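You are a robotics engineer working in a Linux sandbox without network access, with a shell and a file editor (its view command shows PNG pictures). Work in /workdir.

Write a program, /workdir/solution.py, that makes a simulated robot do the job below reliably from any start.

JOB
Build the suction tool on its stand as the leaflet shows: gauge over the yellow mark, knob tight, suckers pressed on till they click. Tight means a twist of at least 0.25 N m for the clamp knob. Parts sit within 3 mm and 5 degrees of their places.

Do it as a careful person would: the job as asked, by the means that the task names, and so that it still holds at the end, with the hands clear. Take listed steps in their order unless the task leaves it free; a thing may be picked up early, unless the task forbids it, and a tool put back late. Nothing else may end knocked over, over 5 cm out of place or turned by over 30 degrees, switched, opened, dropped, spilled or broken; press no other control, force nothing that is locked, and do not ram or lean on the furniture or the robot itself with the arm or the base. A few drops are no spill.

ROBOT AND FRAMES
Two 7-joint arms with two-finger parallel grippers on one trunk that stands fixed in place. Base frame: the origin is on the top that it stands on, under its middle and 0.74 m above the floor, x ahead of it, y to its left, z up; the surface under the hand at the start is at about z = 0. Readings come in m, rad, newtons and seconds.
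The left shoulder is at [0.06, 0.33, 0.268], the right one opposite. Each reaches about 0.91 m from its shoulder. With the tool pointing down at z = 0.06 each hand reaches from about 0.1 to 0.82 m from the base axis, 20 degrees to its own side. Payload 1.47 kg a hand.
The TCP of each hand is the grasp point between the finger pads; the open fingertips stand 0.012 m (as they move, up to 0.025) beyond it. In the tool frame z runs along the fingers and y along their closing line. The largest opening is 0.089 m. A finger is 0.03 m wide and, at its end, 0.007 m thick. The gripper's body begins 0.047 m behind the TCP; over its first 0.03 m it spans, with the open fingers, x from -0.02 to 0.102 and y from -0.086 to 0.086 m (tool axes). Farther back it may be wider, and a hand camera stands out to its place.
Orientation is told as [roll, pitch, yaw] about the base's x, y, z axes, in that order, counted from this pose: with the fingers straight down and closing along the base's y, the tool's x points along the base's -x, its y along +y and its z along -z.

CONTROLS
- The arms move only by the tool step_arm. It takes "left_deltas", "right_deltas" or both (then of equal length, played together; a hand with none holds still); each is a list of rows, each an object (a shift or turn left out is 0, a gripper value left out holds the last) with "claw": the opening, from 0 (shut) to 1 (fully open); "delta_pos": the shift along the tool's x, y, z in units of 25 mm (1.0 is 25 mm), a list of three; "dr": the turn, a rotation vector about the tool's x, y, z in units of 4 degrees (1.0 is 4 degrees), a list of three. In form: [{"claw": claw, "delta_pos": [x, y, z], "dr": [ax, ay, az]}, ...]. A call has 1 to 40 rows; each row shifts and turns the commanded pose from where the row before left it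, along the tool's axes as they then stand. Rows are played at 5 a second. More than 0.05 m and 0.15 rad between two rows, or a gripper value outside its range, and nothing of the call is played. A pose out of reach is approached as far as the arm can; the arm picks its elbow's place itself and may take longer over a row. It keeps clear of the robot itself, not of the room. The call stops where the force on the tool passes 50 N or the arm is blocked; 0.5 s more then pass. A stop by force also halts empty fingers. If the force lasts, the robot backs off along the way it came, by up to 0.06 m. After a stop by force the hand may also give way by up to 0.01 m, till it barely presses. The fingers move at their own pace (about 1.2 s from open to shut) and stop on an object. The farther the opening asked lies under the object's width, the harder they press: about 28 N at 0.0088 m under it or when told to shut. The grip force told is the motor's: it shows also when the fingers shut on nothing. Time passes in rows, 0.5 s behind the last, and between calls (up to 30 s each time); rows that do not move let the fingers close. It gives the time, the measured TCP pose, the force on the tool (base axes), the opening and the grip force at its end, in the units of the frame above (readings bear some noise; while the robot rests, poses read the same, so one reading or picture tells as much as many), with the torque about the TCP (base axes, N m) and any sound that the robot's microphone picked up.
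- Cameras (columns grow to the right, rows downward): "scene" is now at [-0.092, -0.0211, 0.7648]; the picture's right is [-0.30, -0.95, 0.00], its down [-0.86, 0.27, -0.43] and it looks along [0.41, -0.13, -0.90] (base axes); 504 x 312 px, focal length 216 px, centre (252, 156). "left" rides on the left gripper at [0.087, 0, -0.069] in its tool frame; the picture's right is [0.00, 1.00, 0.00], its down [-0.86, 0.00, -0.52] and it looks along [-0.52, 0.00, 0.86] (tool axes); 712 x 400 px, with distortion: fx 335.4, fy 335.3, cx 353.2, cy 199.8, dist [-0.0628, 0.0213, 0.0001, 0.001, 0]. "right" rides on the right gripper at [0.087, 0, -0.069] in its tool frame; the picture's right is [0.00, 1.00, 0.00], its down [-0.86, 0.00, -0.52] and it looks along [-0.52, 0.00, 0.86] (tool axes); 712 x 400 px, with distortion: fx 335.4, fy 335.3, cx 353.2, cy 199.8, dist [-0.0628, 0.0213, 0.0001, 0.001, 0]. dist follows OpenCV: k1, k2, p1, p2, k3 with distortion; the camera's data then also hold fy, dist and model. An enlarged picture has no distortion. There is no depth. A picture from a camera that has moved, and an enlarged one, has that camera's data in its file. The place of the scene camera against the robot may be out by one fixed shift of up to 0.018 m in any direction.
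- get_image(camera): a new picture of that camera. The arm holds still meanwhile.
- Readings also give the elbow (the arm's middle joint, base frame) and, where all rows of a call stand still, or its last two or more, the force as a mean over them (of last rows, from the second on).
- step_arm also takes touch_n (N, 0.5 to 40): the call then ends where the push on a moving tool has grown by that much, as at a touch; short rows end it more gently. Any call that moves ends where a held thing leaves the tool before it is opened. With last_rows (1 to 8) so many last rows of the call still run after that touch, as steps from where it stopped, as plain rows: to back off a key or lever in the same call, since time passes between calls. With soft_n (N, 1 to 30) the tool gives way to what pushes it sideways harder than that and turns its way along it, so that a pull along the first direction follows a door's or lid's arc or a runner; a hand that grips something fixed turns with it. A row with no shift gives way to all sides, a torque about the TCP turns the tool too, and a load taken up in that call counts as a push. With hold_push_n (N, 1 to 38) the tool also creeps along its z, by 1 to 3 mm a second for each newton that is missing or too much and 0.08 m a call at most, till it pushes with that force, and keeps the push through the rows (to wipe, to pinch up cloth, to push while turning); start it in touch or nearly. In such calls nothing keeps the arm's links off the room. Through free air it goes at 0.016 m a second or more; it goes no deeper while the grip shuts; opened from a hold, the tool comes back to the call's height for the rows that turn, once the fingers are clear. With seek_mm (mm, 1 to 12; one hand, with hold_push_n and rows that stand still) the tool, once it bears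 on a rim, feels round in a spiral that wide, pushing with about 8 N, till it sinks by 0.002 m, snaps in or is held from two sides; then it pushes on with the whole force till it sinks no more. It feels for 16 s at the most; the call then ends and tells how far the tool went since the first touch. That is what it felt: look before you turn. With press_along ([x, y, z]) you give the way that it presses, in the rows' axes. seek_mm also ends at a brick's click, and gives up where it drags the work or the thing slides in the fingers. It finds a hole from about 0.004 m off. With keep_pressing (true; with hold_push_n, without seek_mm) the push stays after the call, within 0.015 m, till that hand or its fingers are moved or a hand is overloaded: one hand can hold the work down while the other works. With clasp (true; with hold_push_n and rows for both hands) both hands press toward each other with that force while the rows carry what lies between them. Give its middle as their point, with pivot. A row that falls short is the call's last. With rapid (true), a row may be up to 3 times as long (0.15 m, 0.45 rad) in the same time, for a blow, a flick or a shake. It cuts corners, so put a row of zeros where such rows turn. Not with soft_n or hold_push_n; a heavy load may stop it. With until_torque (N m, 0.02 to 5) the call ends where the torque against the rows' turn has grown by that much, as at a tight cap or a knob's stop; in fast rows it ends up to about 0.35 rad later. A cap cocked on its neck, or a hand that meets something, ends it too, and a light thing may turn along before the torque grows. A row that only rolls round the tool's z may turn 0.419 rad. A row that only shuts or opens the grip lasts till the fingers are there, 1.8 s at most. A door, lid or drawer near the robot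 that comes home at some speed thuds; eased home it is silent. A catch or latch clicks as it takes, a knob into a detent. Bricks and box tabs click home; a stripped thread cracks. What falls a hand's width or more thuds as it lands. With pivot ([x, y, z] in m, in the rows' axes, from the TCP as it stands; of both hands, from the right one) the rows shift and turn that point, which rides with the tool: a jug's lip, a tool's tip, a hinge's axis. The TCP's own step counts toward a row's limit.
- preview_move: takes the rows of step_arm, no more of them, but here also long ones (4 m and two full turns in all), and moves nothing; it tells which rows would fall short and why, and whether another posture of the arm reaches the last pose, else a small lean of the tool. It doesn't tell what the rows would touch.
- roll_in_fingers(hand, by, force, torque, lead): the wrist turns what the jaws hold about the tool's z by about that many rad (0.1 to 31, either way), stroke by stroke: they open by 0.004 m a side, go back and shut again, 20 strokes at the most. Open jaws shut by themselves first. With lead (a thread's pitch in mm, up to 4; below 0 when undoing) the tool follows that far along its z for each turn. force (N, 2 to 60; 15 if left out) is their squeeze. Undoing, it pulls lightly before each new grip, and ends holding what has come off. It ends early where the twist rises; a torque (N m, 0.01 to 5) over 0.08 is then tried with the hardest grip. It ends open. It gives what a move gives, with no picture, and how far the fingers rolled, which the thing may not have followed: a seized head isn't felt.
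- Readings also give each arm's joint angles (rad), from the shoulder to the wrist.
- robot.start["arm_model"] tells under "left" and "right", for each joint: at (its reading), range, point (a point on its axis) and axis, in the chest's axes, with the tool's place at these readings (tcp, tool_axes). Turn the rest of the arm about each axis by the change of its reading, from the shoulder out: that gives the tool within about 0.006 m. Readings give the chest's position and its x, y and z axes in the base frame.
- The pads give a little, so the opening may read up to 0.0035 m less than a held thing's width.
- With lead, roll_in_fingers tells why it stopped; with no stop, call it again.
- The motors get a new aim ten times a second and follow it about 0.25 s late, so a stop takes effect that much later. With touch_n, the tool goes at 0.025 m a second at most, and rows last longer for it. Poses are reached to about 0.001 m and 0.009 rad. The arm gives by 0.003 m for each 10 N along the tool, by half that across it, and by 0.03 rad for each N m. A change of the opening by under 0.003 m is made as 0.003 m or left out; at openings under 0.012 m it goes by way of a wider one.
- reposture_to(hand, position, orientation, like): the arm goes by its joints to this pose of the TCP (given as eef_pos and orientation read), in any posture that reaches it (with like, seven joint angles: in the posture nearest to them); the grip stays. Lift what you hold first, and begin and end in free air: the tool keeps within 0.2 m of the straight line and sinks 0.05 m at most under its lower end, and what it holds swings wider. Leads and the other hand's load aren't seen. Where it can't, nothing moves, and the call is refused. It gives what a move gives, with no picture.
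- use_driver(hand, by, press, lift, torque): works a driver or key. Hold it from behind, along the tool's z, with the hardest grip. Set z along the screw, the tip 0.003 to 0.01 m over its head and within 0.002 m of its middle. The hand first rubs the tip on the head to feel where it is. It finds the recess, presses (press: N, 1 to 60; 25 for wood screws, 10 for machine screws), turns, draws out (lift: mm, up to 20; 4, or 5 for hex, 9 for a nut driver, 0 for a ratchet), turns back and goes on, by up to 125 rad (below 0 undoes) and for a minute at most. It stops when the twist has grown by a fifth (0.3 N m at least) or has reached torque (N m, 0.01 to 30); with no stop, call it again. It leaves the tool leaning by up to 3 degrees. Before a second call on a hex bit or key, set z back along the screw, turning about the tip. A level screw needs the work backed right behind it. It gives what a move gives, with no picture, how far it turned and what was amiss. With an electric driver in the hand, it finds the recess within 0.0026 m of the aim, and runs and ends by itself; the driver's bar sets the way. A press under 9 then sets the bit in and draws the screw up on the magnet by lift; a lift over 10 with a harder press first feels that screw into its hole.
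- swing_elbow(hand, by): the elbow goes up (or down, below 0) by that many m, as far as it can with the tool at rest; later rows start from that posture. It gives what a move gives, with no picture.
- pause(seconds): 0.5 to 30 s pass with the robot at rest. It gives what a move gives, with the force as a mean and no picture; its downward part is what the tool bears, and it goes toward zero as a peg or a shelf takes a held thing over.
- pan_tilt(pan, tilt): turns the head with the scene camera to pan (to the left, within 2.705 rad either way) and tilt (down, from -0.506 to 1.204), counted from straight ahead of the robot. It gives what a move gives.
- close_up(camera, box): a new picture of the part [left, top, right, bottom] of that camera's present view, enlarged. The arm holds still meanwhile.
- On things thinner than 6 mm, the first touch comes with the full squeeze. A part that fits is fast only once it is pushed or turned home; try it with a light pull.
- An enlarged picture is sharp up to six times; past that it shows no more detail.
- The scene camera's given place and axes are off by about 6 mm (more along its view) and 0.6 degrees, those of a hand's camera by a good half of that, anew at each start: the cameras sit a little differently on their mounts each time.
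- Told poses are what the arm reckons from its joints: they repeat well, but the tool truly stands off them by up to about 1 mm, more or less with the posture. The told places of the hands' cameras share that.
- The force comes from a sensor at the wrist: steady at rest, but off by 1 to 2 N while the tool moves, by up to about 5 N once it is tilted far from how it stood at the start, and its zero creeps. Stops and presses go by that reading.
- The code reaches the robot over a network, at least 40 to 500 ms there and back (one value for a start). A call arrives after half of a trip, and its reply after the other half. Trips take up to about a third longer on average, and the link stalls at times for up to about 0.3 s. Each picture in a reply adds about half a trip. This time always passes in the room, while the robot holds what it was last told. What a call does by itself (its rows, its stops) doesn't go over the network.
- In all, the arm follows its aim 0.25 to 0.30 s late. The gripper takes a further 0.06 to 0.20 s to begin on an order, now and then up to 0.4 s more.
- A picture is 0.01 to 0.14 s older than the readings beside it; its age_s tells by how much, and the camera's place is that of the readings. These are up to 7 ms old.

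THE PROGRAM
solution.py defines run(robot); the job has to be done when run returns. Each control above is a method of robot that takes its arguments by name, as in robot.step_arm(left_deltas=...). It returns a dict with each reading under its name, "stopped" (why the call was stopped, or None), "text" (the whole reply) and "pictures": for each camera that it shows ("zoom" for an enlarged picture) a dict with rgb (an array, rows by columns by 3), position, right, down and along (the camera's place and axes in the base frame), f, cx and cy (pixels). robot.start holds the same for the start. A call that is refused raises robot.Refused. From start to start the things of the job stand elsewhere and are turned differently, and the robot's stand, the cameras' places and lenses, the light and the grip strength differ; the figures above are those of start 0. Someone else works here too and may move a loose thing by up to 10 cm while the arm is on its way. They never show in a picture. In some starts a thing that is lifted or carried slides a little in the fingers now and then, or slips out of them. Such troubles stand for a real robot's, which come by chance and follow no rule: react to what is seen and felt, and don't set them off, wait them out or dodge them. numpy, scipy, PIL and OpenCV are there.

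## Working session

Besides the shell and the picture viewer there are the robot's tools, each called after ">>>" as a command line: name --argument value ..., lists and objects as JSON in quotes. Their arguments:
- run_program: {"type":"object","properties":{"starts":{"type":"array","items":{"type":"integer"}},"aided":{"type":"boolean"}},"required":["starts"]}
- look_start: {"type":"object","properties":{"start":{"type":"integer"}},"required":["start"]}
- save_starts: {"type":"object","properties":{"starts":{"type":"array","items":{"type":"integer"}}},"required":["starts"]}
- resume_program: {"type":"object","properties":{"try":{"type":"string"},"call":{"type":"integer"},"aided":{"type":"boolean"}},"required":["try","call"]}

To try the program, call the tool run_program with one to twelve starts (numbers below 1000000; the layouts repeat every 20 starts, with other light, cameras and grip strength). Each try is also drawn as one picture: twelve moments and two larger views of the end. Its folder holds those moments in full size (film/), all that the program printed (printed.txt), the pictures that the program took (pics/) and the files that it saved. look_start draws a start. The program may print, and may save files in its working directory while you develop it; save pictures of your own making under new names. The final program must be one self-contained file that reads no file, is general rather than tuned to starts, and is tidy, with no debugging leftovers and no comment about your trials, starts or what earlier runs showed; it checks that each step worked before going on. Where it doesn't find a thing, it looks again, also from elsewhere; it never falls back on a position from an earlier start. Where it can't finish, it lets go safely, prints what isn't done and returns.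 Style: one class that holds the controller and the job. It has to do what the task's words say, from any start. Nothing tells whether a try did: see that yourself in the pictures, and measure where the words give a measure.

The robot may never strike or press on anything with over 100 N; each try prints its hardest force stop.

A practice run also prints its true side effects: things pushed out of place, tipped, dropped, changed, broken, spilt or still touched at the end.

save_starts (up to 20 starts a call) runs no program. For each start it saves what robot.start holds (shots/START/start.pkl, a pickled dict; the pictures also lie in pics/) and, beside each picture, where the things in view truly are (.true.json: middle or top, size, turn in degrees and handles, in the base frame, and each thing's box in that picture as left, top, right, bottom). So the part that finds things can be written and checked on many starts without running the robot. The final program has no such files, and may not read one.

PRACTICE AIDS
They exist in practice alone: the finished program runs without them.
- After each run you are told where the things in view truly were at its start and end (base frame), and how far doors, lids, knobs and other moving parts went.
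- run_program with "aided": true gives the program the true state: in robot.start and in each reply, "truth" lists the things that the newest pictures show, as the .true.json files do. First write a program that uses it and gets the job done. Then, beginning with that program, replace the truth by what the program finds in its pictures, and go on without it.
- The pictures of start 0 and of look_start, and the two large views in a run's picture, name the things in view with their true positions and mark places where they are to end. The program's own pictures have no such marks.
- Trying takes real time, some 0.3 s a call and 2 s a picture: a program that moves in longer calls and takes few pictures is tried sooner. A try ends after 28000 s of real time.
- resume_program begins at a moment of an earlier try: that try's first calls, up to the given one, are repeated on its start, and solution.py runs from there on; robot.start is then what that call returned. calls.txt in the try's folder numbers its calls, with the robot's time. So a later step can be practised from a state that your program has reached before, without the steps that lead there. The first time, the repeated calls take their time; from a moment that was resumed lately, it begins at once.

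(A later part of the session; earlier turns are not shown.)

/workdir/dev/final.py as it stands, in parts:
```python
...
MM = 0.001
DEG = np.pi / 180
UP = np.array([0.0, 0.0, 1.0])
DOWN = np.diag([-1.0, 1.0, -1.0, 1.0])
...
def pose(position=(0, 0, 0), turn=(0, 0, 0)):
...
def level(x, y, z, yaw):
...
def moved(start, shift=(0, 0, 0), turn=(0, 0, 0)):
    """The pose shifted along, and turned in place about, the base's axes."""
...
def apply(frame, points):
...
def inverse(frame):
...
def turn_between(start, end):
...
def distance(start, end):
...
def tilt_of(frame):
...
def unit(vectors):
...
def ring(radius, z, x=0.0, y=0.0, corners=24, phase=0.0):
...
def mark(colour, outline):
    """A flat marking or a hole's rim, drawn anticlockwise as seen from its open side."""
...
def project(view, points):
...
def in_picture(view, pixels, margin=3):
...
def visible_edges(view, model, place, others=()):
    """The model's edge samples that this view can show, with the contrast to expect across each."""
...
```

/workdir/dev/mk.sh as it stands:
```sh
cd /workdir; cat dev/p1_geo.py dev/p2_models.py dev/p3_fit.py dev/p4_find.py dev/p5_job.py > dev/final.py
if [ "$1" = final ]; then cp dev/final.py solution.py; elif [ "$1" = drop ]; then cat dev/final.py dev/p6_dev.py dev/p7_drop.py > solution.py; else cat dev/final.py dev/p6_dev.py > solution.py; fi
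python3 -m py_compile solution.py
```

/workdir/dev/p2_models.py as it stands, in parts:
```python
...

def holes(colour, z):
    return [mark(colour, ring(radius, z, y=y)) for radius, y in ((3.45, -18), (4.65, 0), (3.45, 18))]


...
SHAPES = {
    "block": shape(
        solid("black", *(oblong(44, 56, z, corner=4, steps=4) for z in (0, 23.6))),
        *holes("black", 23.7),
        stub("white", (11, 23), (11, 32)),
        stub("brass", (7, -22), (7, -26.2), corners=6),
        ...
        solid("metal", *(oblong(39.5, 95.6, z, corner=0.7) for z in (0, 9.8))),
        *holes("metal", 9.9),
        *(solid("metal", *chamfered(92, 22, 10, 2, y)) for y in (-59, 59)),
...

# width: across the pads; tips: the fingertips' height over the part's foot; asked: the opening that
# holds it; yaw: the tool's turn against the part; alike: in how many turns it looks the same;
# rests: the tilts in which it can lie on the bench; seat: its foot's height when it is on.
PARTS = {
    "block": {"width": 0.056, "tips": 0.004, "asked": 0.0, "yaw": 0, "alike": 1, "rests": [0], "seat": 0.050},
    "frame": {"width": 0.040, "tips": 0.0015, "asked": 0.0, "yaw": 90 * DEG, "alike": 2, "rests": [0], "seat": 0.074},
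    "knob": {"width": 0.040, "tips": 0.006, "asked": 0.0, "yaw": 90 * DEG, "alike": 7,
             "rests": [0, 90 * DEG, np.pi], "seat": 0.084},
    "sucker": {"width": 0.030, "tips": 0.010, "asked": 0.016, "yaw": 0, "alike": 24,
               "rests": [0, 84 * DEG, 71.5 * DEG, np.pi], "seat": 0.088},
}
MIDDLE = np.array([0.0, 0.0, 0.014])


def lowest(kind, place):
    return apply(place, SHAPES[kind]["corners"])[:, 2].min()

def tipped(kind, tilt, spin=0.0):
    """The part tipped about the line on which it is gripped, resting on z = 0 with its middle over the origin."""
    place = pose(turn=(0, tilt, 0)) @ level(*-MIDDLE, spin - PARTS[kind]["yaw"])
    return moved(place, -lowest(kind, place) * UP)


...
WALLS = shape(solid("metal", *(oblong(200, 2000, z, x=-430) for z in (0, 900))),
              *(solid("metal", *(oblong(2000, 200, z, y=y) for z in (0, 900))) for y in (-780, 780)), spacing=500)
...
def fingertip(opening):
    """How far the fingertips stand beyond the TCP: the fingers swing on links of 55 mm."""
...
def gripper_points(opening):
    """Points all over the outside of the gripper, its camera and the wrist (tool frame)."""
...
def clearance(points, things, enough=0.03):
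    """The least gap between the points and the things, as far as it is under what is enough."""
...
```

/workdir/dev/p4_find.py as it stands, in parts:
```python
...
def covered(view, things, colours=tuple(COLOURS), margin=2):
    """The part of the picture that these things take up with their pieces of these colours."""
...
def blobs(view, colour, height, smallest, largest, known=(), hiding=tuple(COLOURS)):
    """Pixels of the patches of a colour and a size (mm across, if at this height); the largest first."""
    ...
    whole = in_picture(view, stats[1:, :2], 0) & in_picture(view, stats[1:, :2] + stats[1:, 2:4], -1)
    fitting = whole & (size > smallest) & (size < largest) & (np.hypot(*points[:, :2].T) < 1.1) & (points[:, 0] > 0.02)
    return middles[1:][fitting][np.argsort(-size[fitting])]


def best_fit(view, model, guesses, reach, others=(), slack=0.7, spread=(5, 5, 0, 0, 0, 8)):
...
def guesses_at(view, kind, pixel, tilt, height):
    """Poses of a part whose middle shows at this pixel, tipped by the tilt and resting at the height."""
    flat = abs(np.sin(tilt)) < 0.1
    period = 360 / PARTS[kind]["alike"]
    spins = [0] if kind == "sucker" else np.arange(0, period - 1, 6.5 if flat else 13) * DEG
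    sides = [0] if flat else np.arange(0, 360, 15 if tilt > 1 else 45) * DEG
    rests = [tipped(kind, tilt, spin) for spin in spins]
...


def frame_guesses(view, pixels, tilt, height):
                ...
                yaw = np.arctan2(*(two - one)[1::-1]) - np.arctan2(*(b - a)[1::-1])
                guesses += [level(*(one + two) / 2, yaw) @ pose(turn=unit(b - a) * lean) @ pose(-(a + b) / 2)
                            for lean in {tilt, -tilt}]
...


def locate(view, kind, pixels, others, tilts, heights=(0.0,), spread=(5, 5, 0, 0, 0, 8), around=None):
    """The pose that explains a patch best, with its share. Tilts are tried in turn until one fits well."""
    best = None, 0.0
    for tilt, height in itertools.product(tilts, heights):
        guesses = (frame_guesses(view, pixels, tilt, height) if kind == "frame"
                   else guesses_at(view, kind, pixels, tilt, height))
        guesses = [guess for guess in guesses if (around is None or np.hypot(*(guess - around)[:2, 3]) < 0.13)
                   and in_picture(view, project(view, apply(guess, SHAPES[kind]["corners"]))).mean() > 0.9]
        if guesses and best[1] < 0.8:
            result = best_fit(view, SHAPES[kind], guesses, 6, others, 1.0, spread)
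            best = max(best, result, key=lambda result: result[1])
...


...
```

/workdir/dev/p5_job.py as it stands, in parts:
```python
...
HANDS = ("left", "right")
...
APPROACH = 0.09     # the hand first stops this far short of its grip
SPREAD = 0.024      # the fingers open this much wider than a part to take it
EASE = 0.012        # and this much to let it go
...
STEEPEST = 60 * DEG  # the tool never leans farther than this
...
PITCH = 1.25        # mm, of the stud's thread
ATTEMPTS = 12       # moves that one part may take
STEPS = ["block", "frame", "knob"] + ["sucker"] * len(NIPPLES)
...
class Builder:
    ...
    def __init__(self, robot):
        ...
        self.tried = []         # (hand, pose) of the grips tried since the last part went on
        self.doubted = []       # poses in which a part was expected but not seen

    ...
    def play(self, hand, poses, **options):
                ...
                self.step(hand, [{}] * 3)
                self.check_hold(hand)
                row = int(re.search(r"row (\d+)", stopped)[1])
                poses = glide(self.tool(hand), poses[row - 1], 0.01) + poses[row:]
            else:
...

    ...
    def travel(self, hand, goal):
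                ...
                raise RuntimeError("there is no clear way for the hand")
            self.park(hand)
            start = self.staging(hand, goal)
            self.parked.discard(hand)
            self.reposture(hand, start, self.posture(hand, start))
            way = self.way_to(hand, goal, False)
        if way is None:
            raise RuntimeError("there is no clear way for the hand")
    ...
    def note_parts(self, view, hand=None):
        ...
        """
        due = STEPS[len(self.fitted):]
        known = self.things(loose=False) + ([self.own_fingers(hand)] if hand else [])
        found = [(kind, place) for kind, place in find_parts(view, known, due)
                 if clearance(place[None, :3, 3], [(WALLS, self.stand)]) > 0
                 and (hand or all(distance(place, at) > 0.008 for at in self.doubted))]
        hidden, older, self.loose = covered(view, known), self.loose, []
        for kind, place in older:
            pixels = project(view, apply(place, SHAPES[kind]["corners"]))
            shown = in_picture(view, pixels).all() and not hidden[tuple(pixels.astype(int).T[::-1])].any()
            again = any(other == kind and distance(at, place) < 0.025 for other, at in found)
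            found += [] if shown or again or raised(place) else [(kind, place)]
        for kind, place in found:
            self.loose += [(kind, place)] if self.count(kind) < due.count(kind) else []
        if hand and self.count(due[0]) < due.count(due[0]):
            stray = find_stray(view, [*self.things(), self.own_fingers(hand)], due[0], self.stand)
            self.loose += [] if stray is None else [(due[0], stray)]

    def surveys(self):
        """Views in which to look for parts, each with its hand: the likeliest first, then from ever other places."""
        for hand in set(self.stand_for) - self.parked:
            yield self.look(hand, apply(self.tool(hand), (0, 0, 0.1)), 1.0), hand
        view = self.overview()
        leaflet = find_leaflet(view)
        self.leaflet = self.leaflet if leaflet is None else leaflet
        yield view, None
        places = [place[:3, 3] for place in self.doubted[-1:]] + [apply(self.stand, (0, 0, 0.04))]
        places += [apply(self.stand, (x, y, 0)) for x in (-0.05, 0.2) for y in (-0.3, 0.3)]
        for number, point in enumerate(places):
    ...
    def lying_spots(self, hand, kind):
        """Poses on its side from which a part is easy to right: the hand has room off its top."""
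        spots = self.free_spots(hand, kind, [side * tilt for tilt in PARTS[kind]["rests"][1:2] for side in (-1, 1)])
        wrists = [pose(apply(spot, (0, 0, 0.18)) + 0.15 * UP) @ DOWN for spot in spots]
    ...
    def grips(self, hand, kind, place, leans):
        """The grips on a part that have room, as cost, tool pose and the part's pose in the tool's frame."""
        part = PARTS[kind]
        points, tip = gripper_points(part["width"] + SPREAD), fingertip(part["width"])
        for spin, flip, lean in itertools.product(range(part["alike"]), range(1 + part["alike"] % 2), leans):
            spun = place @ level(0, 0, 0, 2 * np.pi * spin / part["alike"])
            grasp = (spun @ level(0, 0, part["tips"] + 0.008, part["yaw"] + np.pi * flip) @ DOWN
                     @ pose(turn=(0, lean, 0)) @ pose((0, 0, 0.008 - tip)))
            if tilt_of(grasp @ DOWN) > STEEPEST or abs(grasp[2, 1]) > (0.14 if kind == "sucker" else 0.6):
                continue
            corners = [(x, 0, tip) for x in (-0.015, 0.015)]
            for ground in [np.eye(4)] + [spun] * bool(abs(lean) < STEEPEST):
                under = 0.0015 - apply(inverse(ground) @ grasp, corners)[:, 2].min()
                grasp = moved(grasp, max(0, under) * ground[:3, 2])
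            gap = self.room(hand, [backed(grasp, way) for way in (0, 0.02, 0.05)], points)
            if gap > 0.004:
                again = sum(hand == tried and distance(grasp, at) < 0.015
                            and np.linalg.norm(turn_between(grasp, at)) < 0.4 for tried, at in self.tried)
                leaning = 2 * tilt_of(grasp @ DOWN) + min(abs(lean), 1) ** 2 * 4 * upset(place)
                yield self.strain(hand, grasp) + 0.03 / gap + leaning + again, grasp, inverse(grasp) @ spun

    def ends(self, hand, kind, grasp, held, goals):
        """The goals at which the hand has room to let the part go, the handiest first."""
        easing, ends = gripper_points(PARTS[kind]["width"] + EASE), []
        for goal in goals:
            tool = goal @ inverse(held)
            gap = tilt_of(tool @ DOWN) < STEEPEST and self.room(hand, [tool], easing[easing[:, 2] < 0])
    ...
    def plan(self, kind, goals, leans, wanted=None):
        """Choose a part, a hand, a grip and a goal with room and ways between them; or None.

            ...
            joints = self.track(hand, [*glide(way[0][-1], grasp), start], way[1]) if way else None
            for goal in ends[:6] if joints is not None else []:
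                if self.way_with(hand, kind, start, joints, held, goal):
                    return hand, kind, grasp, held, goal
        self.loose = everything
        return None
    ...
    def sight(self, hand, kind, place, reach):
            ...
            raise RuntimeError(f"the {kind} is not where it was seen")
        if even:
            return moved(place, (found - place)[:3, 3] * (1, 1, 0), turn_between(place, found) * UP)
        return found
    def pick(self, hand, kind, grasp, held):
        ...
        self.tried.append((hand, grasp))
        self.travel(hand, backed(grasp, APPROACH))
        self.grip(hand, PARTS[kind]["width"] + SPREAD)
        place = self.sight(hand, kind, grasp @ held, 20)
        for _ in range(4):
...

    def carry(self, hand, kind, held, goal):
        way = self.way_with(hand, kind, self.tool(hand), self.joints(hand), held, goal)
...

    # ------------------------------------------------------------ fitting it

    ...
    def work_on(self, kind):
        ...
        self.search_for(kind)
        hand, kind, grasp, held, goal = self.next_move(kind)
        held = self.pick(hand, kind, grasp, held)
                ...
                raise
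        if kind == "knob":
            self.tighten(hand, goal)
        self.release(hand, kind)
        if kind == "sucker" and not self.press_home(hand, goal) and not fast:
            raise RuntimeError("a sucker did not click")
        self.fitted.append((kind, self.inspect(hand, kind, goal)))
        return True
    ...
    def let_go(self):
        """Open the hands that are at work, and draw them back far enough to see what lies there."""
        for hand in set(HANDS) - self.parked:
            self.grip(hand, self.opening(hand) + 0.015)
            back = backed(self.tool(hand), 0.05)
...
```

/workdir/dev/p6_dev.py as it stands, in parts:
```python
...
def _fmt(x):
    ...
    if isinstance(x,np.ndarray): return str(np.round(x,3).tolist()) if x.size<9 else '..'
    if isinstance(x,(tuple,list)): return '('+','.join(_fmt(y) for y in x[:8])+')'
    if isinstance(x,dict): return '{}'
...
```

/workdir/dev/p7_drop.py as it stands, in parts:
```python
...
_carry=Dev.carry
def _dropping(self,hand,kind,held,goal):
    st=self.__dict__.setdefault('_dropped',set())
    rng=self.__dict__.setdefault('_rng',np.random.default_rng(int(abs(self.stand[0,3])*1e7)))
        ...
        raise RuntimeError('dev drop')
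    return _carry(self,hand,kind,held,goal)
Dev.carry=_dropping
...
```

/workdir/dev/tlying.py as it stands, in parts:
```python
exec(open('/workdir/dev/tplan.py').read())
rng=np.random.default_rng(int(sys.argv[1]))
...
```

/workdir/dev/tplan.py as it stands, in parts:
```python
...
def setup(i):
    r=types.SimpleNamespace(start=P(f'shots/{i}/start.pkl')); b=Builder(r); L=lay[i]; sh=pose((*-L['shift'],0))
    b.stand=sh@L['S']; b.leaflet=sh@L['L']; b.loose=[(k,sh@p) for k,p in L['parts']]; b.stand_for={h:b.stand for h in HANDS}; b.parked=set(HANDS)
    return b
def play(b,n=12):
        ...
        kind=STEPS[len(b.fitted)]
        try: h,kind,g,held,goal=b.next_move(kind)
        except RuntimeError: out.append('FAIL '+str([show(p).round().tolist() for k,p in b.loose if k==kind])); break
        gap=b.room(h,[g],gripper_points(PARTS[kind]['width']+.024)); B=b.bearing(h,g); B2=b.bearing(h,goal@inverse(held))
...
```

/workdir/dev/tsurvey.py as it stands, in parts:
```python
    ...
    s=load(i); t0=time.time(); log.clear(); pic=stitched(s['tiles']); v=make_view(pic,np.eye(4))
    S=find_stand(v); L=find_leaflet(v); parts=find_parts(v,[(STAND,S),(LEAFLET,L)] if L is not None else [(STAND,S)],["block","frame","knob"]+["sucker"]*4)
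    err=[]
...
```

```bash
cd /workdir && python3 dev/lg.py 025_start1 '!! work_on there is no clear@1' -16 all | cut -c1-220; grep -n -B3 -A12 "!! work_on there is no clear" runs/025_start1/log.txt | grep -E "q3|put_back|set_down|note_parts" | sed -E 's/F=.*q3/q3/' | cut -c1-170 | head -40
```

```text
<< pick [-0.1 0.0 34.5 180.0 0.0 180.0]
>> lift (right,sucker)
#370 step r n=5  [546.2 -273.7 64.7 -0.1 -0.2 -179.4] F=[-0.2,0.0,1.1] w=0.0212/15.3
<< lift True
>> carry (right,sucker)
!! carry there is no clear way for the sucker
>> put_back (right,sucker)
>> set_down (right,sucker)
>> carry (right,sucker)
#371 step r n=8  [520.7 -249.7 48.5 0.2 0.2 -165.0] F=[0.0,0.1,0.9] w=0.0212/14.8
<< carry
#372 step r n=10 {'touch_n': 3} [521.0 -249.7 34.4 0.2 0.2 -165.0] F=[-0.4,0.4,1.8] w=0.0212/15.3 row 10 TOUCH
#373 step r n=3  [521.1 -249.8 34.3 0.2 0.2 -165.0] F=[0.2,0.2,1.3] w=0.0536/0.0
#374 step r n=9  [520.8 -250.2 124.4 0.1 -0.1 -164.6] F=[0.3,0.0,0.7] w=0.0536/0.1
<< set_down
<< put_back
!! work_on there is no clear way for the sucker
563-   #374 step r t=909.4 n=9  [520.8 -250.2 124.4 0.1 -0.1 -164.6] q3,7=1.096,0.152 
564-<< set_down   cpu 0.0
565-<< put_back   cpu 1.6
568-   #375 step r t=911.1 n=3  [520.7 -250.1 124.1 0.1 -0.1 -164.6] q3,7=1.096,0.154 
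569-   #376 step r t=912.9 n=6  [521.6 -249.3 174.3 0.1 -0.1 -164.6] q3,7=1.223,0.045 
570-   #377 step r t=914.6 n=3  [521.3 -249.4 174.3 0.1 -0.1 -164.6] q3,7=1.223,0.044 
573-<< note_parts  pic378 right su(521,-251,0) su(208,-184,0) su(261,-69,0) ODD  block[0.35, -0.075, 0.062] tilt 180 ODD sucker[0.422, -0.265, 0.014] tilt 84 cpu 2.2
576-   #379 step r t=922.1 n=10  [519.7 -249.9 450.9 0.1 0.1 -164.5] q3,7=1.314,0.028 
577-   #380 repo r t=924.6 n=0  [249.6 -226.7 630.0 -0.2 0.2 -151.4] q3,7=0.017,-0.01 
578-   #381 step r t=925.9 n=3  [250.0 -226.4 629.8 -0.2 0.1 -151.4] q3,7=0.017,-0.009 
700-!! set_down there is no clear way for the sucker
701->> put_back (right,sucker)
702-<< put_back   cpu 0.1
705-   #462 step r t=1076.2 n=3  [17.5 -81.5 51.5 -1.7 -12.1 119.6] q3,7=-0.466,3.046 
706-   #463 step r t=1078.2 n=7  [22.0 -91.5 160.0 -1.8 -12.2 119.6] q3,7=-0.251,2.92 
707-   #464 step r t=1080.3 n=3  [21.6 -91.5 160.0 -1.7 -12.2 119.6] q3,7=-0.25,2.922 
710-<< note_parts  pic465 right su(261,-69,0) ODD  block[0.35, -0.075, 0.062] tilt 180 ODD sucker[0.017, -0.079, 0.014] tilt 84 cpu 1.8
711-   #466 step r t=1088.9 n=29  [306.3 -194.9 339.3 -0.1 0.4 48.6] q3,7=-0.122,2.889 
712-   #467 repo r t=1093.0 n=0  [249.9 -225.7 630.3 -0.1 0.2 -151.3] q3,7=0.002,-0.002 
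713-   #468 step r t=1094.2 n=3  [249.7 -225.7 630.4 0.0 0.1 -151.3] q3,7=0.002,0.0 
714-<< note_parts  pic473 None su(261,-69,0) ODD  block[0.35, -0.075, 0.062] tilt 180 ODD sucker[-0.049, -0.111, 0.014] tilt 84 cpu 1.9
715-   #474 repo r t=1100.9 n=0  [306.3 -195.4 339.8 0.2 -0.2 118.6] q3,7=0.01,1.56 
```

```bash
cd /workdir && python3 - <<'E'
def sub(a,b,new):
    global s
    i=s.index(a); j=s.index(b,i) if b else len(s)
    s=s[:i]+new+s[j:]
def rep(a,b):
    global s
    assert a in s,a
    s=s.replace(a,b)
s=open('dev/p2_models.py').read()
sub('# width: across the pads','MIDDLE =','''# width: across the pads; tips: the fingertips' height over the part's foot; asked: the opening that
# holds it; yaw: the tool's turn against the part; alike: in how many turns it looks the same; seat:
# its foot's height when it is on; rests: the tilts (degrees) in which it is looked for on the bench;
# halfway: the tilts in which it is let go on the way from upside down to upright.
PARTS = {
    "block": {"width": 0.056, "tips": 0.004, "asked": 0.0, "yaw": 0, "alike": 1, "seat": 0.050,
              "rests": [0], "halfway": [-74]},
    "frame": {"width": 0.040, "tips": 0.0015, "asked": 0.0, "yaw": 90 * DEG, "alike": 2, "seat": 0.074,
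              "rests": [0], "halfway": []},
    "knob": {"width": 0.040, "tips": 0.006, "asked": 0.0, "yaw": 90 * DEG, "alike": 7, "seat": 0.084,
             "rests": [0, 42, 180, 90], "halfway": [-70, 70]},
    "sucker": {"width": 0.030, "tips": 0.010, "asked": 0.016, "yaw": 0, "alike": 24, "seat": 0.088,
               "rests": [0, 84, 71.5, 180], "halfway": [-84, 84]},
}
OVERTURNED = pose((0, 0, 0.0236), (np.pi, 0, 0))
''')
rep('''    """The part tipped about the line on which it is gripped, resting on z = 0 with its middle over the origin."""
    place = pose(turn=(0, tilt, 0))''','''    """The part tipped (degrees) about the line of its grip, resting on z = 0 with its middle over the origin."""
    place = pose(turn=(0, tilt * DEG, 0))''')
rep('''def holes(colour, z):
    return [mark(colour, ring(radius, z, y=y)) for radius, y in ((3.45, -18), (4.65, 0), (3.45, 18))]''','''def holes(z, wider=0.0):
    return [ring(radius + wider, z, y=y) for radius, y in ((3.45, -18), (4.65, 0), (3.45, 18))]''')
rep('*holes("black", 23.7),','*(mark("black", rim) for rim in holes(23.7)),')
rep('*holes("metal", 9.9),','*(mark("metal", rim) for rim in holes(9.9)),')
open('dev/p2_models.py','w').write(s)

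s=open('dev/p4_find.py').read()
rep(" & (points[:, 0] > 0.02)","")
rep('''    return middles[1:][fitting]''','''    fitting &= (points[:, 0] > 0.02) | (colour != "black")
    return middles[1:][fitting]''')
rep('flat = abs(np.sin(tilt)) < 0.1','flat = tilt % 180 == 0')
rep('15 if tilt > 1 else 45','45 if tilt < 30 else 15 if kind == "sucker" else 24')
rep('pose(turn=unit(b - a) * lean)','pose(turn=unit(b - a) * lean * DEG)')
sub('            result = best_fit(view, SHAPES[kind], guesses, 6, others, 1.0, spread)',None,'''            place, share = best_fit(view, SHAPES[kind], guesses, 6, others, 1.0, spread)
            shown, whole = (len(visible_edges(view, SHAPES[kind], place, hiding)["point"]) for hiding in (others, ()))
            if clearance(apply(place, SHAPES[kind]["corners"]), others) > -0.006:
                best = max(best, (share * min(1, shown / (0.7 * whole + 1)), kind, place), key=lambda find: find[0])
    return best


def find_parts(view, known, kinds):
    """Parts of these kinds that lie on the bench, as (share, kind, pose)."""
    found = []

    def things():
        return [*known, *((SHAPES[kind], place) for _, kind, place in found)]

    def accept(pixels, *candidates):
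        finds = [locate(view, kind, pixels, things(), PARTS[kind]["rests"]) for kind in candidates if kind in kinds]
        found.extend(sorted((find for find in finds if find[0] > 0.55), key=lambda find: -find[0])[:1])

    for pixel in blobs(view, "blue", 0.02, 12, 40, known)[:8]:
        accept(pixel, "sucker")
    for pixel in blobs(view, "black", 0.015, 22, 75, things())[:6]:
        accept(pixel, "knob", "block")
    accept(blobs(view, "brass", 0.015, 6, 22, things())[:12], "frame")
    return found


def find_strays(view, known, kind, stand):
    """Parts of a kind that lie on the stand or lean against it, as (share, kind, pose)."""
    colour, smallest, largest = {"sucker": ("blue", 12, 60), "frame": ("brass", 5, 30)}.get(kind, ("black", 18, 110))
    patches = blobs(view, colour, 0.04, smallest, largest, known, (colour, "white"))
    tilts = [0, 20, 42, *PARTS[kind]["rests"][1:]]
    finds = [locate(view, kind, pixels, known, list(dict.fromkeys(tilts)), (0.085, 0.003, 0.055, 0.028, 0.1),
                    (6, 6, 15, 12, 12, 12), stand) for pixels in ([patches[:8]] if kind == "frame" else patches[:3])]
    return [find for find in finds if find[0] > 0.55]


def overturned(view, block):
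    """Whether the block shows its underside, where its holes are countersunk."""
    hole, rim, face = (np.mean(view["layers"][(*project(view, apply(block, np.vstack(holes(23.7, wider)) * MM))
                                               .round().astype(int).clip(0, view["size"] - 1).T[::-1], 0)])
                       for wider in (-2, 0.7, 2.5))
    return face - hole > 4 and rim - hole < 0.7 * (face - hole)
''')
rep('''    """The pose that explains a patch best, with its share. Tilts are tried in turn until one fits well."""
    best = None, 0.0''','''    """What explains a patch best, as (share, kind, pose). Tilts are tried in turn until one fits well."""
    best = 0.0, kind, None''')
rep("if guesses and best[1] < 0.8:","if guesses:")
rep('''    for tilt, height in itertools.product(tilts, heights):
''','''    for tilt, height in itertools.product(tilts, heights):
        if best[0] > 0.8:
            break
''')
open('dev/p4_find.py','w').write(s)

s=open('dev/p5_job.py').read()
rep('''        self.doubted = []       #''','''        self.overturned = False  # whether the loose block was seen to lie upside down
        self.doubted = []       #''')
sub('        due = STEPS[len(self.fitted):]','    def surveys(','''        due = STEPS[len(self.fitted):]
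        known = self.things(loose=False) + ([self.own_fingers(hand)] if hand else [])
        finds = [(share, kind, place @ OVERTURNED if kind == "block" and self.overturned else place)
                 for share, kind, place in find_parts(view, known, due)
                 if clearance(place[None, :3, 3], [(WALLS, self.stand)]) > 0
                 and (hand or all(distance(place, at) > 0.008 for at in self.doubted))]
        hidden = covered(view, known)
        for kind, place in self.loose:
            pixels = project(view, apply(place, SHAPES[kind]["corners"]))
            shown = in_picture(view, pixels).all() and not hidden[tuple(pixels.astype(int).T[::-1])].any()
            finds += [] if shown or raised(place) else [(SURE, kind, place)]
        self.keep(finds, due)
        sure = [(kind, place) for share, kind, place in finds if share >= SURE]
        if hand and sum(kind == due[0] and any(place is at for _, at in sure)
                        for kind, place in self.loose) < due.count(due[0]):
            known += [(SHAPES[kind], place) for kind, place in sure]
            self.keep(finds + find_strays(view, known, due[0], self.stand), due)

    def keep(self, finds, due):
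        """Take the surest finds for the loose parts: none twice, and no more than there can be."""
        self.loose = []
        for _, kind, place in sorted(finds, key=lambda find: -find[0]):
            gaps = [np.linalg.norm(apply(place, MIDDLE) - apply(at, MIDDLE)) for _, at in self.loose]
            if self.count(kind) < due.count(kind) and min(gaps, default=1) > 0.021:
                self.loose.append((kind, place))

''')
rep('ATTEMPTS = 12 ','SURE = 0.7          # a find with this share of its outline needs no other explanation\nATTEMPTS = 12 ')
rep('''        spots = self.free_spots(hand, kind, [side * tilt for tilt in PARTS[kind]["rests"][1:2] for side in (-1, 1)])''','''        spots = self.free_spots(hand, kind, PARTS[kind]["halfway"])''')
sub('        part = PARTS[kind]\n        points, tip','    def ends(','''        part = PARTS[kind]
        wide, narrow = (gripper_points(part["width"] + spread) for spread in (SPREAD, EASE))
        styles = [(wide, 0.0015), (narrow, 0.0015), (narrow, 0.012)][:2 + (len(leans) > 1)]
        tip = fingertip(part["width"])
        for spin, flip, lean in itertools.product(range(part["alike"]), range(1 + part["alike"] % 2), leans):
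            spun = place @ level(0, 0, 0, 2 * np.pi * spin / part["alike"])
            grasp = (spun @ level(0, 0, part["tips"] + 0.008, part["yaw"] + np.pi * flip) @ DOWN
                     @ pose(turn=(0, lean, 0)) @ pose((0, 0, 0.008 - tip)))
            if tilt_of(grasp @ DOWN) > STEEPEST or abs(grasp[2, 1]) > (0.14 if kind == "sucker" else 0.6):
                continue
            for awkward, (points, over) in enumerate(styles):
                for ground, least in [(np.eye(4), over)] + [(spun, 0.0015)] * bool(abs(lean) < STEEPEST):
                    under = least - apply(inverse(ground) @ grasp, [(x, 0, tip) for x in (-0.015, 0.015)])[:, 2].min()
                    grasp = moved(grasp, max(0, under) * ground[:3, 2])
                gap = self.room(hand, [backed(grasp, way) for way in (0, 0.02, 0.05)], points)
                if gap > 0.003 and (inverse(grasp) @ spun @ (0, 0, part["tips"] + 0.008, 1))[2] < tip + 0.005:
                    again = sum(hand == tried and distance(grasp, at) < 0.015
                                and np.linalg.norm(turn_between(grasp, at)) < 0.4 for tried, at in self.tried)
                    leaning = 2 * tilt_of(grasp @ DOWN) + 4 * min(abs(lean), 1) ** 2 * upset(place)
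                    cost = self.strain(hand, grasp) + 0.03 / gap + leaning + again + 5 * awkward
                    yield cost, grasp, inverse(grasp) @ spun
                    break

''')
rep('''            for goal in ends[:6] if joints is not None else []:
                if self.way_with(hand, kind, start, joints, held, goal):
                    return hand, kind, grasp, held, goal
''','''            for number, goal in enumerate(ends[:6] if joints is not None else []):
                if self.way_with(hand, kind, start, joints, held, goal):
                    return hand, kind, grasp, held, ends[number:]
''')
rep('"""Choose a part, a hand, a grip and a goal with room and ways between them; or None.','"""Choose a part, a hand, a grip and goals with room and ways between them; or None.')
rep('''        if even:
            return moved(''','''        if even and kind == "block" and not self.overturned and self.tool(hand)[2, 3] > 0.09 and overturned(view, found):
            self.overturned = True
            raise RuntimeError("the block lies upside down")
        if even:
            return moved(''')
rep('''        self.travel(hand, backed(grasp, APPROACH))
        self.grip(hand, PARTS[kind]["width"] + SPREAD)
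''','''        self.park(hand)
        self.travel(hand, backed(grasp, APPROACH))
        wide = PARTS[kind]["width"] + SPREAD
        roomy = self.room(hand, [backed(grasp, way) for way in (0, 0.02, 0.05)], gripper_points(wide)) > 0.003
        self.grip(hand, wide if roomy else PARTS[kind]["width"] + EASE)
''')
rep('''        self.check_hold(hand)
        return moved(held,''','''        self.check_hold(hand)
        self.overturned = False
        return moved(held,''')
sub('    def carry(','    # ------------------------------------------------------------ fitting it','''    def carry(self, hand, kind, held, goals):
        """Carry the part to just over the first of the goals that it has a clear way to; gives that goal."""
        for goal in goals[:16]:
            way = self.way_with(hand, kind, self.tool(hand), self.joints(hand), held, goal)
            if way:
                self.follow(hand, way[0])
                return goal
        raise RuntimeError(f"there is no clear way for the {kind}")

    def set_down(self, hand, kind, held, spots):
        spot = self.carry(hand, kind, held, spots)
        self.feel(hand, moved(spot, -0.004 * UP) @ inverse(held), 3)
        self.grip(hand, PARTS[kind]["width"] + SPREAD)
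        self.move(hand, backed(self.tool(hand), APPROACH), 0.01)
        self.loose.append((kind, spot))

''')
sub('        hand, kind, grasp, held, goal = self.next_move','        if kind == "knob":\n            self.tighten','''        hand, kind, grasp, held, goals = self.next_move(kind)
        held = self.pick(hand, kind, grasp, held)
        self.sounds.clear()
        fast = not self.lift(hand, kind, held)
        if fast:
            place = self.tool(hand) @ held
            seat = min(self.seats(hand, kind), key=lambda seat: np.linalg.norm(seat - place))
            if kind in ("block", "frame") or np.hypot(*(seat - place)[:2, 3]) > 0.005:
                raise RuntimeError(f"the {kind} is caught on the stand")
        elif not raised(goals[0]):
            self.set_down(hand, kind, held, goals)
            return False
        else:
            try:
                held, seat = self.insert(hand, kind, held, self.carry(hand, kind, held, goals))
            except RuntimeError:
                if self.holds(hand):
                    self.set_down(hand, kind, held,
                                  self.ends(hand, kind, self.tool(hand), held, self.free_spots(hand, kind)))
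                raise
''')
rep('self.tighten(hand, goal)','self.tighten(hand, seat)'); rep('self.press_home(hand, goal)','self.press_home(hand, seat)'); rep('self.inspect(hand, kind, goal)','self.inspect(hand, kind, seat)')
rep('''        """Open the hands that are at work, and draw them back far enough to see what lies there."""
        for hand in set(HANDS) - self.parked:
''','''        """Lower what a hand still holds onto whatever is under it, open, and draw back far enough to see it."""
        for hand in set(HANDS) - self.parked:
            if self.holds(hand):
                self.step(hand, [{"delta_pos": (-0.2 * self.tool(hand)[2, :3]).tolist()}] * 40, touch_n=3)
''')
open('dev/p5_job.py','w').write(s)

t=open('dev/tplan.py').read().replace("h,kind,g,held,goal=b.next_move(kind)\n","h,kind,g,held,goal=b.next_move(kind); goal=goal[0]\n").replace("try: h,kind,g,held,goal=b.next_move(kind)\n","try: h,kind,g,held,goal=b.next_move(kind); goal=goal[0]\n").replace("b.parked=set(HANDS)\n","b.parked=set(HANDS)\n"); open('dev/tplan.py','w').write(t)
t=open('dev/p7_drop.py').read().replace("def _dropping(self,hand,kind,held,goal):\n","def _dropping(self,hand,kind,held,goals):\n    goal=goals[0]\n").replace("return _carry(self,hand,kind,held,goal)","return _carry(self,hand,kind,held,goals)"); open('dev/p7_drop.py','w').write(t)
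t=open('dev/tsurvey.py').read().replace('parts=find_parts(','parts=[x[1:] for x in find_parts(').replace('+["sucker"]*4)','+["sucker"]*4)]'); open('dev/tsurvey.py','w').write(t)
t=open('dev/p6_dev.py').read().replace("for y in x[:8])","for y in x[:(1 if isinstance(x,list) else 8)])"); open('dev/p6_dev.py','w').write(t)
E
sh dev/mk.sh drop; grep -n "goal=goal" dev/tplan.py; (python3 dev/tsurvey.py | cut -c1-12 | tr '\n' ';' > /tmp/sv.txt &); python3 dev/tplan.py 0 3 5 7 8 9 10 12 13 | cut -c1-330; sleep 100; cat /tmp/sv.txt
```

```text
13:        try: h,kind,g,held,goal=b.next_move(kind); goal=goal[0]
0 bl r47 g11 w-25>56|fr r54 g30 w-1>50|kl r38 g28 w-87>-34|sl r59 g25 w-3>-4|sr r32 g13 w-113>-104|MOVE r g30 lean28>28 [ 129. -191.]>[202.  40.]|sr r40 g30 w6>-5|MOVE r g30 lean28>28 [ 195. -350.]>[202.  40.]|sr r40 g30 w6>-13 13
3 MOVE r g30 lean28>28 [ 177. -265.]>[ 373. -470.]|br r34 g30 w-21>13|fr r35 g30 w46>103|kr r40 g13 w35>13|sr r46 g30 w-7>-6|sr r48 g19 w-167>-72|sr r67 g30 w-3>3|sr r41 g6 w-65>-10 4
5 bl r41 g30 w25>-81|fl r36 g30 w25>9|MOVE r g17 lean28>28 [ 387. -202.]>[ 382. -410.]|kr r33 g30 w12>11|sr r40 g30 w-7>2|sr r22 g30 w1>2|MOVE l g10 lean14>14 [447. -62.]>[ 184. -113.]|sr r25 g30 w-0>3|MOVE l g9 lean42>42 [396.  -9.]>[ 184. -113.]|sr r25 g30 w-0>6 16
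7 br r35 g30 w-43>166|fr r60 g30 w-17>76|kr r39 g23 w34>1|sr r31 g30 w-3>-3|sr r23 g30 w128>39|sr r37 g9 w-36>-25|MOVE l g25 lean42>42 [ 319. -185.]>[251. -42.]|sr r35 g30 w3>-4 9
8 br r32 g30 w-78>-28|fl r45 g30 w32>-34|kr r25 g28 w-79>-73|sr r27 g30 w-3>-3|sr r42 g18 w-85>-78|sl r56 g30 w-4>55|MOVE r g29 lean42>42 [400. -48.]>[216. -81.]|sr r29 g30 w2>8 6
9 bl r49 g21 w15>-82|fr r41 g30 w43>101|kl r63 g30 w-20>-7|sr r31 g30 w18>2|sr r37 g30 w7>6|sr r54 g30 w-1>2|MOVE r g27 lean42>42 [ 443. -182.]>[ 333. -310.]|sr r27 g30 w-5>2 10
10 br r27 g22 w24>11|fr r37 g30 w-28>-79|kr r32 g22 w-121>-19|sr r48 g30 w3>3|sr r56 g30 w60>62|sr r59 g30 w-7>-9|MOVE r g20 lean42>42 [ 403. -196.]>[ 381. -309.]|sr r32 g30 w-4>2 6
12 bl r50 g30 w36>104|fr r44 g30 w-22>-77|kr r42 g30 w-11>-2|sr r31 g30 w-7>-6|sr r54 g30 w42>33|sr r50 g30 w4>2|sr r42 g3 w-37>-10 2
13 bl r55 g12 w22>104|fr r40 g30 w-18>-77|kr r50 g30 w-10>-2|sr r45 g30 w1>2|sr r30 g25 w78>9|sr r42 g18 w-46>-12|MOVE r g12 lean42>42 [ 279. -120.]>[ 346. -397.]|sr r29 g30 w-2>5 14
0 8 1.2 9.3 ;1 7 0.0 7.1 ;2 7 0.0 11.4;3 7 0.0 11.0;4 7 0.0 6.7 ;5 7 0.0 8.2 ;6 7 0.0 8.4 ;7 8 0.7 13.0;8 7 0.0 7.3 ;9 7 0.0 5.6 ;10 7 0.0 7.9;11 7 0.0 6.4;12 7 0.0 8.8;13 7 0.0 9.6;14 7 0.0 6.3;15 7 0.0 6.9;16 7 0.0 9.2;17 7 0.0 8.3;18 7 0.0 9.0;19 7 0.0 9.1;
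```

```bash
cd /workdir && sh dev/mk.sh
```

```text
(no output)
```

>>> run_program --starts '[25,28,29,30,31,32,33,34,35,36]' --aided true

```text
start 25: the program ran to its end; ended at 987 s after 367 calls; force stops 0; side effects: none; picture: runs/026_start25/film.png
truly, at the start (base frame, m): ejector block middle [0.128, -0.068, 0.012], turned 35.0 degrees; suction frame middle [0.263, 0.028, 0.012], turned -31.0 degrees; clamp knob middle [0.388, -0.202, 0.011], turned -4.0 degrees; bellows sucker middle [0.448, -0.062, 0.015], turned 149.0 degrees; bellows sucker middle [0.463, -0.284, 0.015], turned -101.0 degrees; bellows sucker middle [0.397, -0.009, 0.015], turned -120.0 degrees; bellows sucker middle [0.27, -0.28, 0.015], turned 124.0 degrees; leaflet middle [0.541, 0.047, 0.133], turned -45.0 degrees
truly, at the end (base frame, m): ejector block middle [0.385, -0.11, 0.062], turned -45.0 degrees; suction frame middle [0.382, -0.113, 0.086], turned -45.0 degrees; clamp knob middle [0.382, -0.113, 0.095], turned 22.0 degrees; bellows sucker middle [0.399, -0.179, 0.103], turned 178.0 degrees; bellows sucker middle [0.364, -0.047, 0.103], turned -56.0 degrees; bellows sucker middle [0.448, -0.131, 0.103], turned -45.0 degrees; bellows sucker middle [0.316, -0.095, 0.103], turned 152.0 degrees
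Setback: no hand can get at the sucker.
The suction tool is built.

start 28: the program ran to its end; ended at 812 s after 337 calls; force stops 0; side effects: none; picture: runs/026_start28/film.png
truly, at the start (base frame, m): ejector block middle [0.165, -0.025, 0.012], turned -96.0 degrees; suction frame middle [0.482, 0.16, 0.012], turned -170.0 degrees; clamp knob middle [0.308, -0.288, 0.011], turned 40.0 degrees; bellows sucker middle [0.4, -0.049, 0.015], turned 122.0 degrees; bellows sucker middle [0.471, -0.257, 0.015], turned -55.0 degrees; bellows sucker middle [0.241, -0.197, 0.015], turned -33.0 degrees; bellows sucker middle [0.324, -0.386, 0.015], turned 93.0 degrees; leaflet middle [0.616, -0.15, 0.133], turned -90.0 degrees
truly, at the end (base frame, m): ejector block middle [0.394, -0.15, 0.062], turned -89.0 degrees; suction frame middle [0.39, -0.15, 0.086], turned 90.0 degrees; clamp knob middle [0.39, -0.15, 0.095], turned 61.0 degrees; bellows sucker middle [0.356, -0.209, 0.103], turned 107.0 degrees; bellows sucker middle [0.424, -0.209, 0.103], turned -39.0 degrees; bellows sucker middle [0.356, -0.091, 0.103], turned 39.0 degrees; bellows sucker middle [0.424, -0.091, 0.103], turned 137.0 degrees
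The suction tool is built.

start 29: the program ran to its end; ended at 966 s after 376 calls; force stops 0; side effects: none; picture: runs/026_start29/film.png
truly, at the start (base frame, m): ejector block middle [0.237, -0.125, 0.012], turned 37.0 degrees; suction frame middle [0.118, 0.076, 0.012], turned 125.0 degrees; clamp knob middle [0.261, -0.266, 0.011], turned -7.0 degrees; bellows sucker middle [0.442, -0.182, 0.015], turned 109.0 degrees; bellows sucker middle [0.597, -0.318, 0.015], turned -64.0 degrees; bellows sucker middle [0.425, -0.376, 0.015], turned -83.0 degrees; bellows sucker middle [0.361, -0.268, 0.015], turned -81.0 degrees; leaflet middle [0.512, 0.067, 0.133], turned -42.0 degrees
truly, at the end (base frame, m): ejector block middle [0.385, -0.11, 0.062], turned -45.0 degrees; suction frame middle [0.382, -0.113, 0.086], turned 135.0 degrees; clamp knob middle [0.382, -0.113, 0.095], turned 7.0 degrees; bellows sucker middle [0.447, -0.131, 0.103], turned 136.0 degrees; bellows sucker middle [0.364, -0.047, 0.103], turned -18.0 degrees; bellows sucker middle [0.316, -0.095, 0.103], turned -36.0 degrees; bellows sucker middle [0.399, -0.179, 0.103], turned -80.0 degrees
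Setback: the part is not between the fingers.
The suction tool is built.

start 30: the program ran to its end; ended at 780 s after 335 calls; force stops 0; side effects: none; picture: runs/026_start30/film.png
truly, at the start (base frame, m): ejector block middle [0.272, -0.148, 0.012], turned -25.0 degrees; suction frame middle [0.198, 0.014, 0.012], turned 42.0 degrees; clamp knob middle [0.368, -0.251, 0.011], turned 30.0 degrees; bellows sucker middle [0.529, -0.231, 0.015], turned -140.0 degrees; bellows sucker middle [0.403, -0.197, 0.015], turned -75.0 degrees; bellows sucker middle [0.638, -0.255, 0.015], turned 178.0 degrees; bellows sucker middle [0.612, -0.329, 0.015], turned 146.0 degrees; leaflet middle [0.51, 0.053, 0.133], turned -41.0 degrees
truly, at the end (base frame, m): ejector block middle [0.385, -0.11, 0.062], turned -45.0 degrees; suction frame middle [0.382, -0.113, 0.086], turned -45.0 degrees; clamp knob middle [0.382, -0.113, 0.095], turned 140.0 degrees; bellows sucker middle [0.364, -0.047, 0.103], turned -109.0 degrees; bellows sucker middle [0.448, -0.13, 0.103], turned -59.0 degrees; bellows sucker middle [0.316, -0.096, 0.103], turned -138.0 degrees; bellows sucker middle [0.4, -0.178, 0.103], turned 116.0 degrees
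The suction tool is built.

start 31: the program ran to its end; ended at 862 s after 327 calls; force stops 0; side effects: none; picture: runs/026_start31/film.png
truly, at the start (base frame, m): ejector block middle [0.211, -0.298, 0.012], turned 169.0 degrees; suction frame middle [0.284, -0.078, 0.012], turned 116.0 degrees; clamp knob middle [0.359, -0.305, 0.011], turned -107.0 degrees; bellows sucker middle [0.451, -0.305, 0.015], turned -44.0 degrees; bellows sucker middle [0.604, -0.302, 0.015], turned 121.0 degrees; bellows sucker middle [0.657, -0.411, 0.015], turned -167.0 degrees; bellows sucker middle [0.608, -0.21, 0.015], turned 147.0 degrees; leaflet middle [0.472, 0.019, 0.133], turned -43.0 degrees
truly, at the end (base frame, m): ejector block middle [0.385, -0.181, 0.062], turned -45.0 degrees; suction frame middle [0.382, -0.184, 0.086], turned 135.0 degrees; clamp knob middle [0.382, -0.184, 0.095], turned -23.0 degrees; bellows sucker middle [0.448, -0.201, 0.103], turned -14.0 degrees; bellows sucker middle [0.317, -0.166, 0.103], turned 151.0 degrees; bellows sucker middle [0.365, -0.118, 0.103], turned -120.0 degrees; bellows sucker middle [0.4, -0.249, 0.103], turned -123.0 degrees
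The suction tool is built.

start 32: the program ran to its end; ended at 861 s after 339 calls; force stops 0; side effects: none; picture: runs/026_start32/film.png
truly, at the start (base frame, m): ejector block middle [0.195, -0.154, 0.012], turned -129.0 degrees; suction frame middle [0.152, 0.098, 0.012], turned -123.0 degrees; clamp knob middle [0.476, -0.284, 0.011], turned -50.0 degrees; bellows sucker middle [0.594, -0.299, 0.015], turned -140.0 degrees; bellows sucker middle [0.45, -0.169, 0.015], turned -17.0 degrees; bellows sucker middle [0.551, -0.36, 0.015], turned -2.0 degrees; bellows sucker middle [0.365, -0.369, 0.015], turned 0.0 degrees; leaflet middle [0.506, 0.011, 0.133], turned -45.0 degrees
truly, at the end (base frame, m): ejector block middle [0.349, -0.145, 0.062], turned -45.0 degrees; suction frame middle [0.347, -0.148, 0.086], turned 135.0 degrees; clamp knob middle [0.347, -0.148, 0.095], turned -26.0 degrees; bellows sucker middle [0.329, -0.082, 0.103], turned -96.0 degrees; bellows sucker middle [0.412, -0.166, 0.103], turned 13.0 degrees; bellows sucker middle [0.281, -0.13, 0.103], turned 41.0 degrees; bellows sucker middle [0.364, -0.214, 0.103], turned 29.0 degrees
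Setback: the part is not between the fingers.
The suction tool is built.

start 33: the program ran to its end; ended at 1073 s after 446 calls; force stops 0; side effects: none; picture: runs/026_start33/film.png
truly, at the start (base frame, m): ejector block middle [0.224, -0.196, 0.012], turned -141.0 degrees; suction frame middle [0.177, 0.057, 0.012], turned 55.0 degrees; clamp knob middle [0.549, -0.45, 0.011], turned -118.0 degrees; bellows sucker middle [0.462, -0.211, 0.015], turned 68.0 degrees; bellows sucker middle [0.275, -0.118, 0.015], turned 118.0 degrees; bellows sucker middle [0.218, -0.079, 0.015], turned 78.0 degrees; bellows sucker middle [0.516, -0.336, 0.015], turned -19.0 degrees; leaflet middle [0.512, -0.009, 0.133], turned -45.0 degrees
truly, at the end (base frame, m): ejector block middle [0.35, -0.146, 0.062], turned -45.0 degrees; suction frame middle [0.347, -0.148, 0.086], turned -45.0 degrees; clamp knob middle [0.347, -0.148, 0.095], turned -56.0 degrees; bellows sucker middle [0.281, -0.13, 0.103], turned 110.0 degrees; bellows sucker middle [0.397, -0.142, 0.022], turned -13.0 degrees; bellows sucker middle [0.364, -0.214, 0.103], turned 49.0 degrees; bellows sucker middle [0.329, -0.082, 0.103], turned 25.0 degrees
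Setback: the knob is not where it was seen.
Setback: the part is not between the fingers.
Setback: no hand can get at the sucker.
Setback: no hand can get at the sucker.
Setback: no hand can get at the sucker.
Setback: no hand can get at the sucker.
Setback: no hand can get at the sucker.
Setback: no hand can get at the sucker.
Setback: no hand can get at the sucker.
Setback: no hand can get at the sucker.
Setback: no hand can get at the sucker.
Setback: no hand can get at the sucker.
Setback: no hand can get at the sucker.
Giving up: the sucker could not be fitted. Not fitted: sucker.

start 34: the program ran to its end; ended at 777 s after 333 calls; force stops 0; side effects: none; picture: runs/026_start34/film.png
truly, at the start (base frame, m): ejector block middle [0.208, -0.189, 0.012], turned 16.0 degrees; suction frame middle [0.251, 0.047, 0.012], turned -29.0 degrees; clamp knob middle [0.469, -0.247, 0.011], turned 70.0 degrees; bellows sucker middle [0.566, -0.216, 0.015], turned 40.0 degrees; bellows sucker middle [0.253, -0.11, 0.015], turned -143.0 degrees; bellows sucker middle [0.356, -0.298, 0.015], turned 176.0 degrees; bellows sucker middle [0.383, -0.395, 0.015], turned 174.0 degrees; leaflet middle [0.546, 0.052, 0.133], turned -45.0 degrees
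truly, at the end (base frame, m): ejector block middle [0.385, -0.11, 0.062], turned -45.0 degrees; suction frame middle [0.382, -0.113, 0.086], turned -45.0 degrees; clamp knob middle [0.382, -0.113, 0.095], turned 84.0 degrees; bellows sucker middle [0.316, -0.095, 0.103], turned 70.0 degrees; bellows sucker middle [0.4, -0.178, 0.103], turned 98.0 degrees; bellows sucker middle [0.364, -0.047, 0.103], turned -137.0 degrees; bellows sucker middle [0.448, -0.13, 0.103], turned -140.0 degrees
The suction tool is built.

start 35: the program ran to its end; ended at 479 s after 123 calls; force stops 0; side effects: none; picture: runs/026_start35/film.png
truly, at the start (base frame, m): ejector block middle [0.189, -0.038, 0.012], turned 171.0 degrees; suction frame middle [0.181, 0.15, 0.012], turned 170.0 degrees; clamp knob middle [0.109, -0.237, 0.011], turned 111.0 degrees; bellows sucker middle [0.367, -0.071, 0.015], turned 58.0 degrees; bellows sucker middle [0.141, -0.158, 0.015], turned -90.0 degrees; bellows sucker middle [0.275, -0.257, 0.015], turned 24.0 degrees; bellows sucker middle [0.381, -0.288, 0.015], turned 101.0 degrees; leaflet middle [0.517, -0.139, 0.133], turned -88.0 degrees
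truly, at the end (base frame, m): ejector block middle [0.217, -0.078, 0.028], turned 105.0 degrees; suction frame middle [0.181, 0.15, 0.012], turned 170.0 degrees; clamp knob middle [0.109, -0.237, 0.011], turned 111.0 degrees; bellows sucker middle [0.367, -0.071, 0.015], turned 58.0 degrees; bellows sucker middle [0.141, -0.158, 0.015], turned -90.0 degrees; bellows sucker middle [0.275, -0.257, 0.015], turned 24.0 degrees; bellows sucker middle [0.381, -0.288, 0.015], turned 101.0 degrees
Setback: the part is not between the fingers.
Giving up: no loose block was found. Not fitted: block, frame, knob, sucker, sucker, sucker, sucker.

start 36: the program ran to its end; ended at 998 s after 402 calls; force stops 0; side effects: none; picture: runs/026_start36/film.png
truly, at the start (base frame, m): ejector block middle [0.205, -0.127, 0.012], turned -179.0 degrees; suction frame middle [0.276, 0.055, 0.012], turned -37.0 degrees; clamp knob middle [0.438, -0.282, 0.011], turned -54.0 degrees; bellows sucker middle [0.39, -0.232, 0.015], turned -66.0 degrees; bellows sucker middle [0.416, -0.018, 0.015], turned -50.0 degrees; bellows sucker middle [0.552, -0.252, 0.015], turned 134.0 degrees; bellows sucker middle [0.491, -0.175, 0.015], turned 15.0 degrees; leaflet middle [0.541, 0.047, 0.133], turned -45.0 degrees
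truly, at the end (base frame, m): ejector block middle [0.385, -0.11, 0.062], turned -45.0 degrees; suction frame middle [0.381, -0.113, 0.086], turned -45.0 degrees; clamp knob middle [0.382, -0.113, 0.095], turned 5.0 degrees; bellows sucker middle [0.316, -0.095, 0.103], turned 14.0 degrees; bellows sucker middle [0.399, -0.179, 0.103], turned -167.0 degrees; bellows sucker middle [0.447, -0.131, 0.103], turned 135.0 degrees; bellows sucker middle [0.364, -0.047, 0.103], turned 30.0 degrees
Setback: the part is not between the fingers.
Setback: the part is not between the fingers.
Setback: the frame is not where it was seen.
Setback: the sucker is not where it was seen.
The suction tool is built.
```

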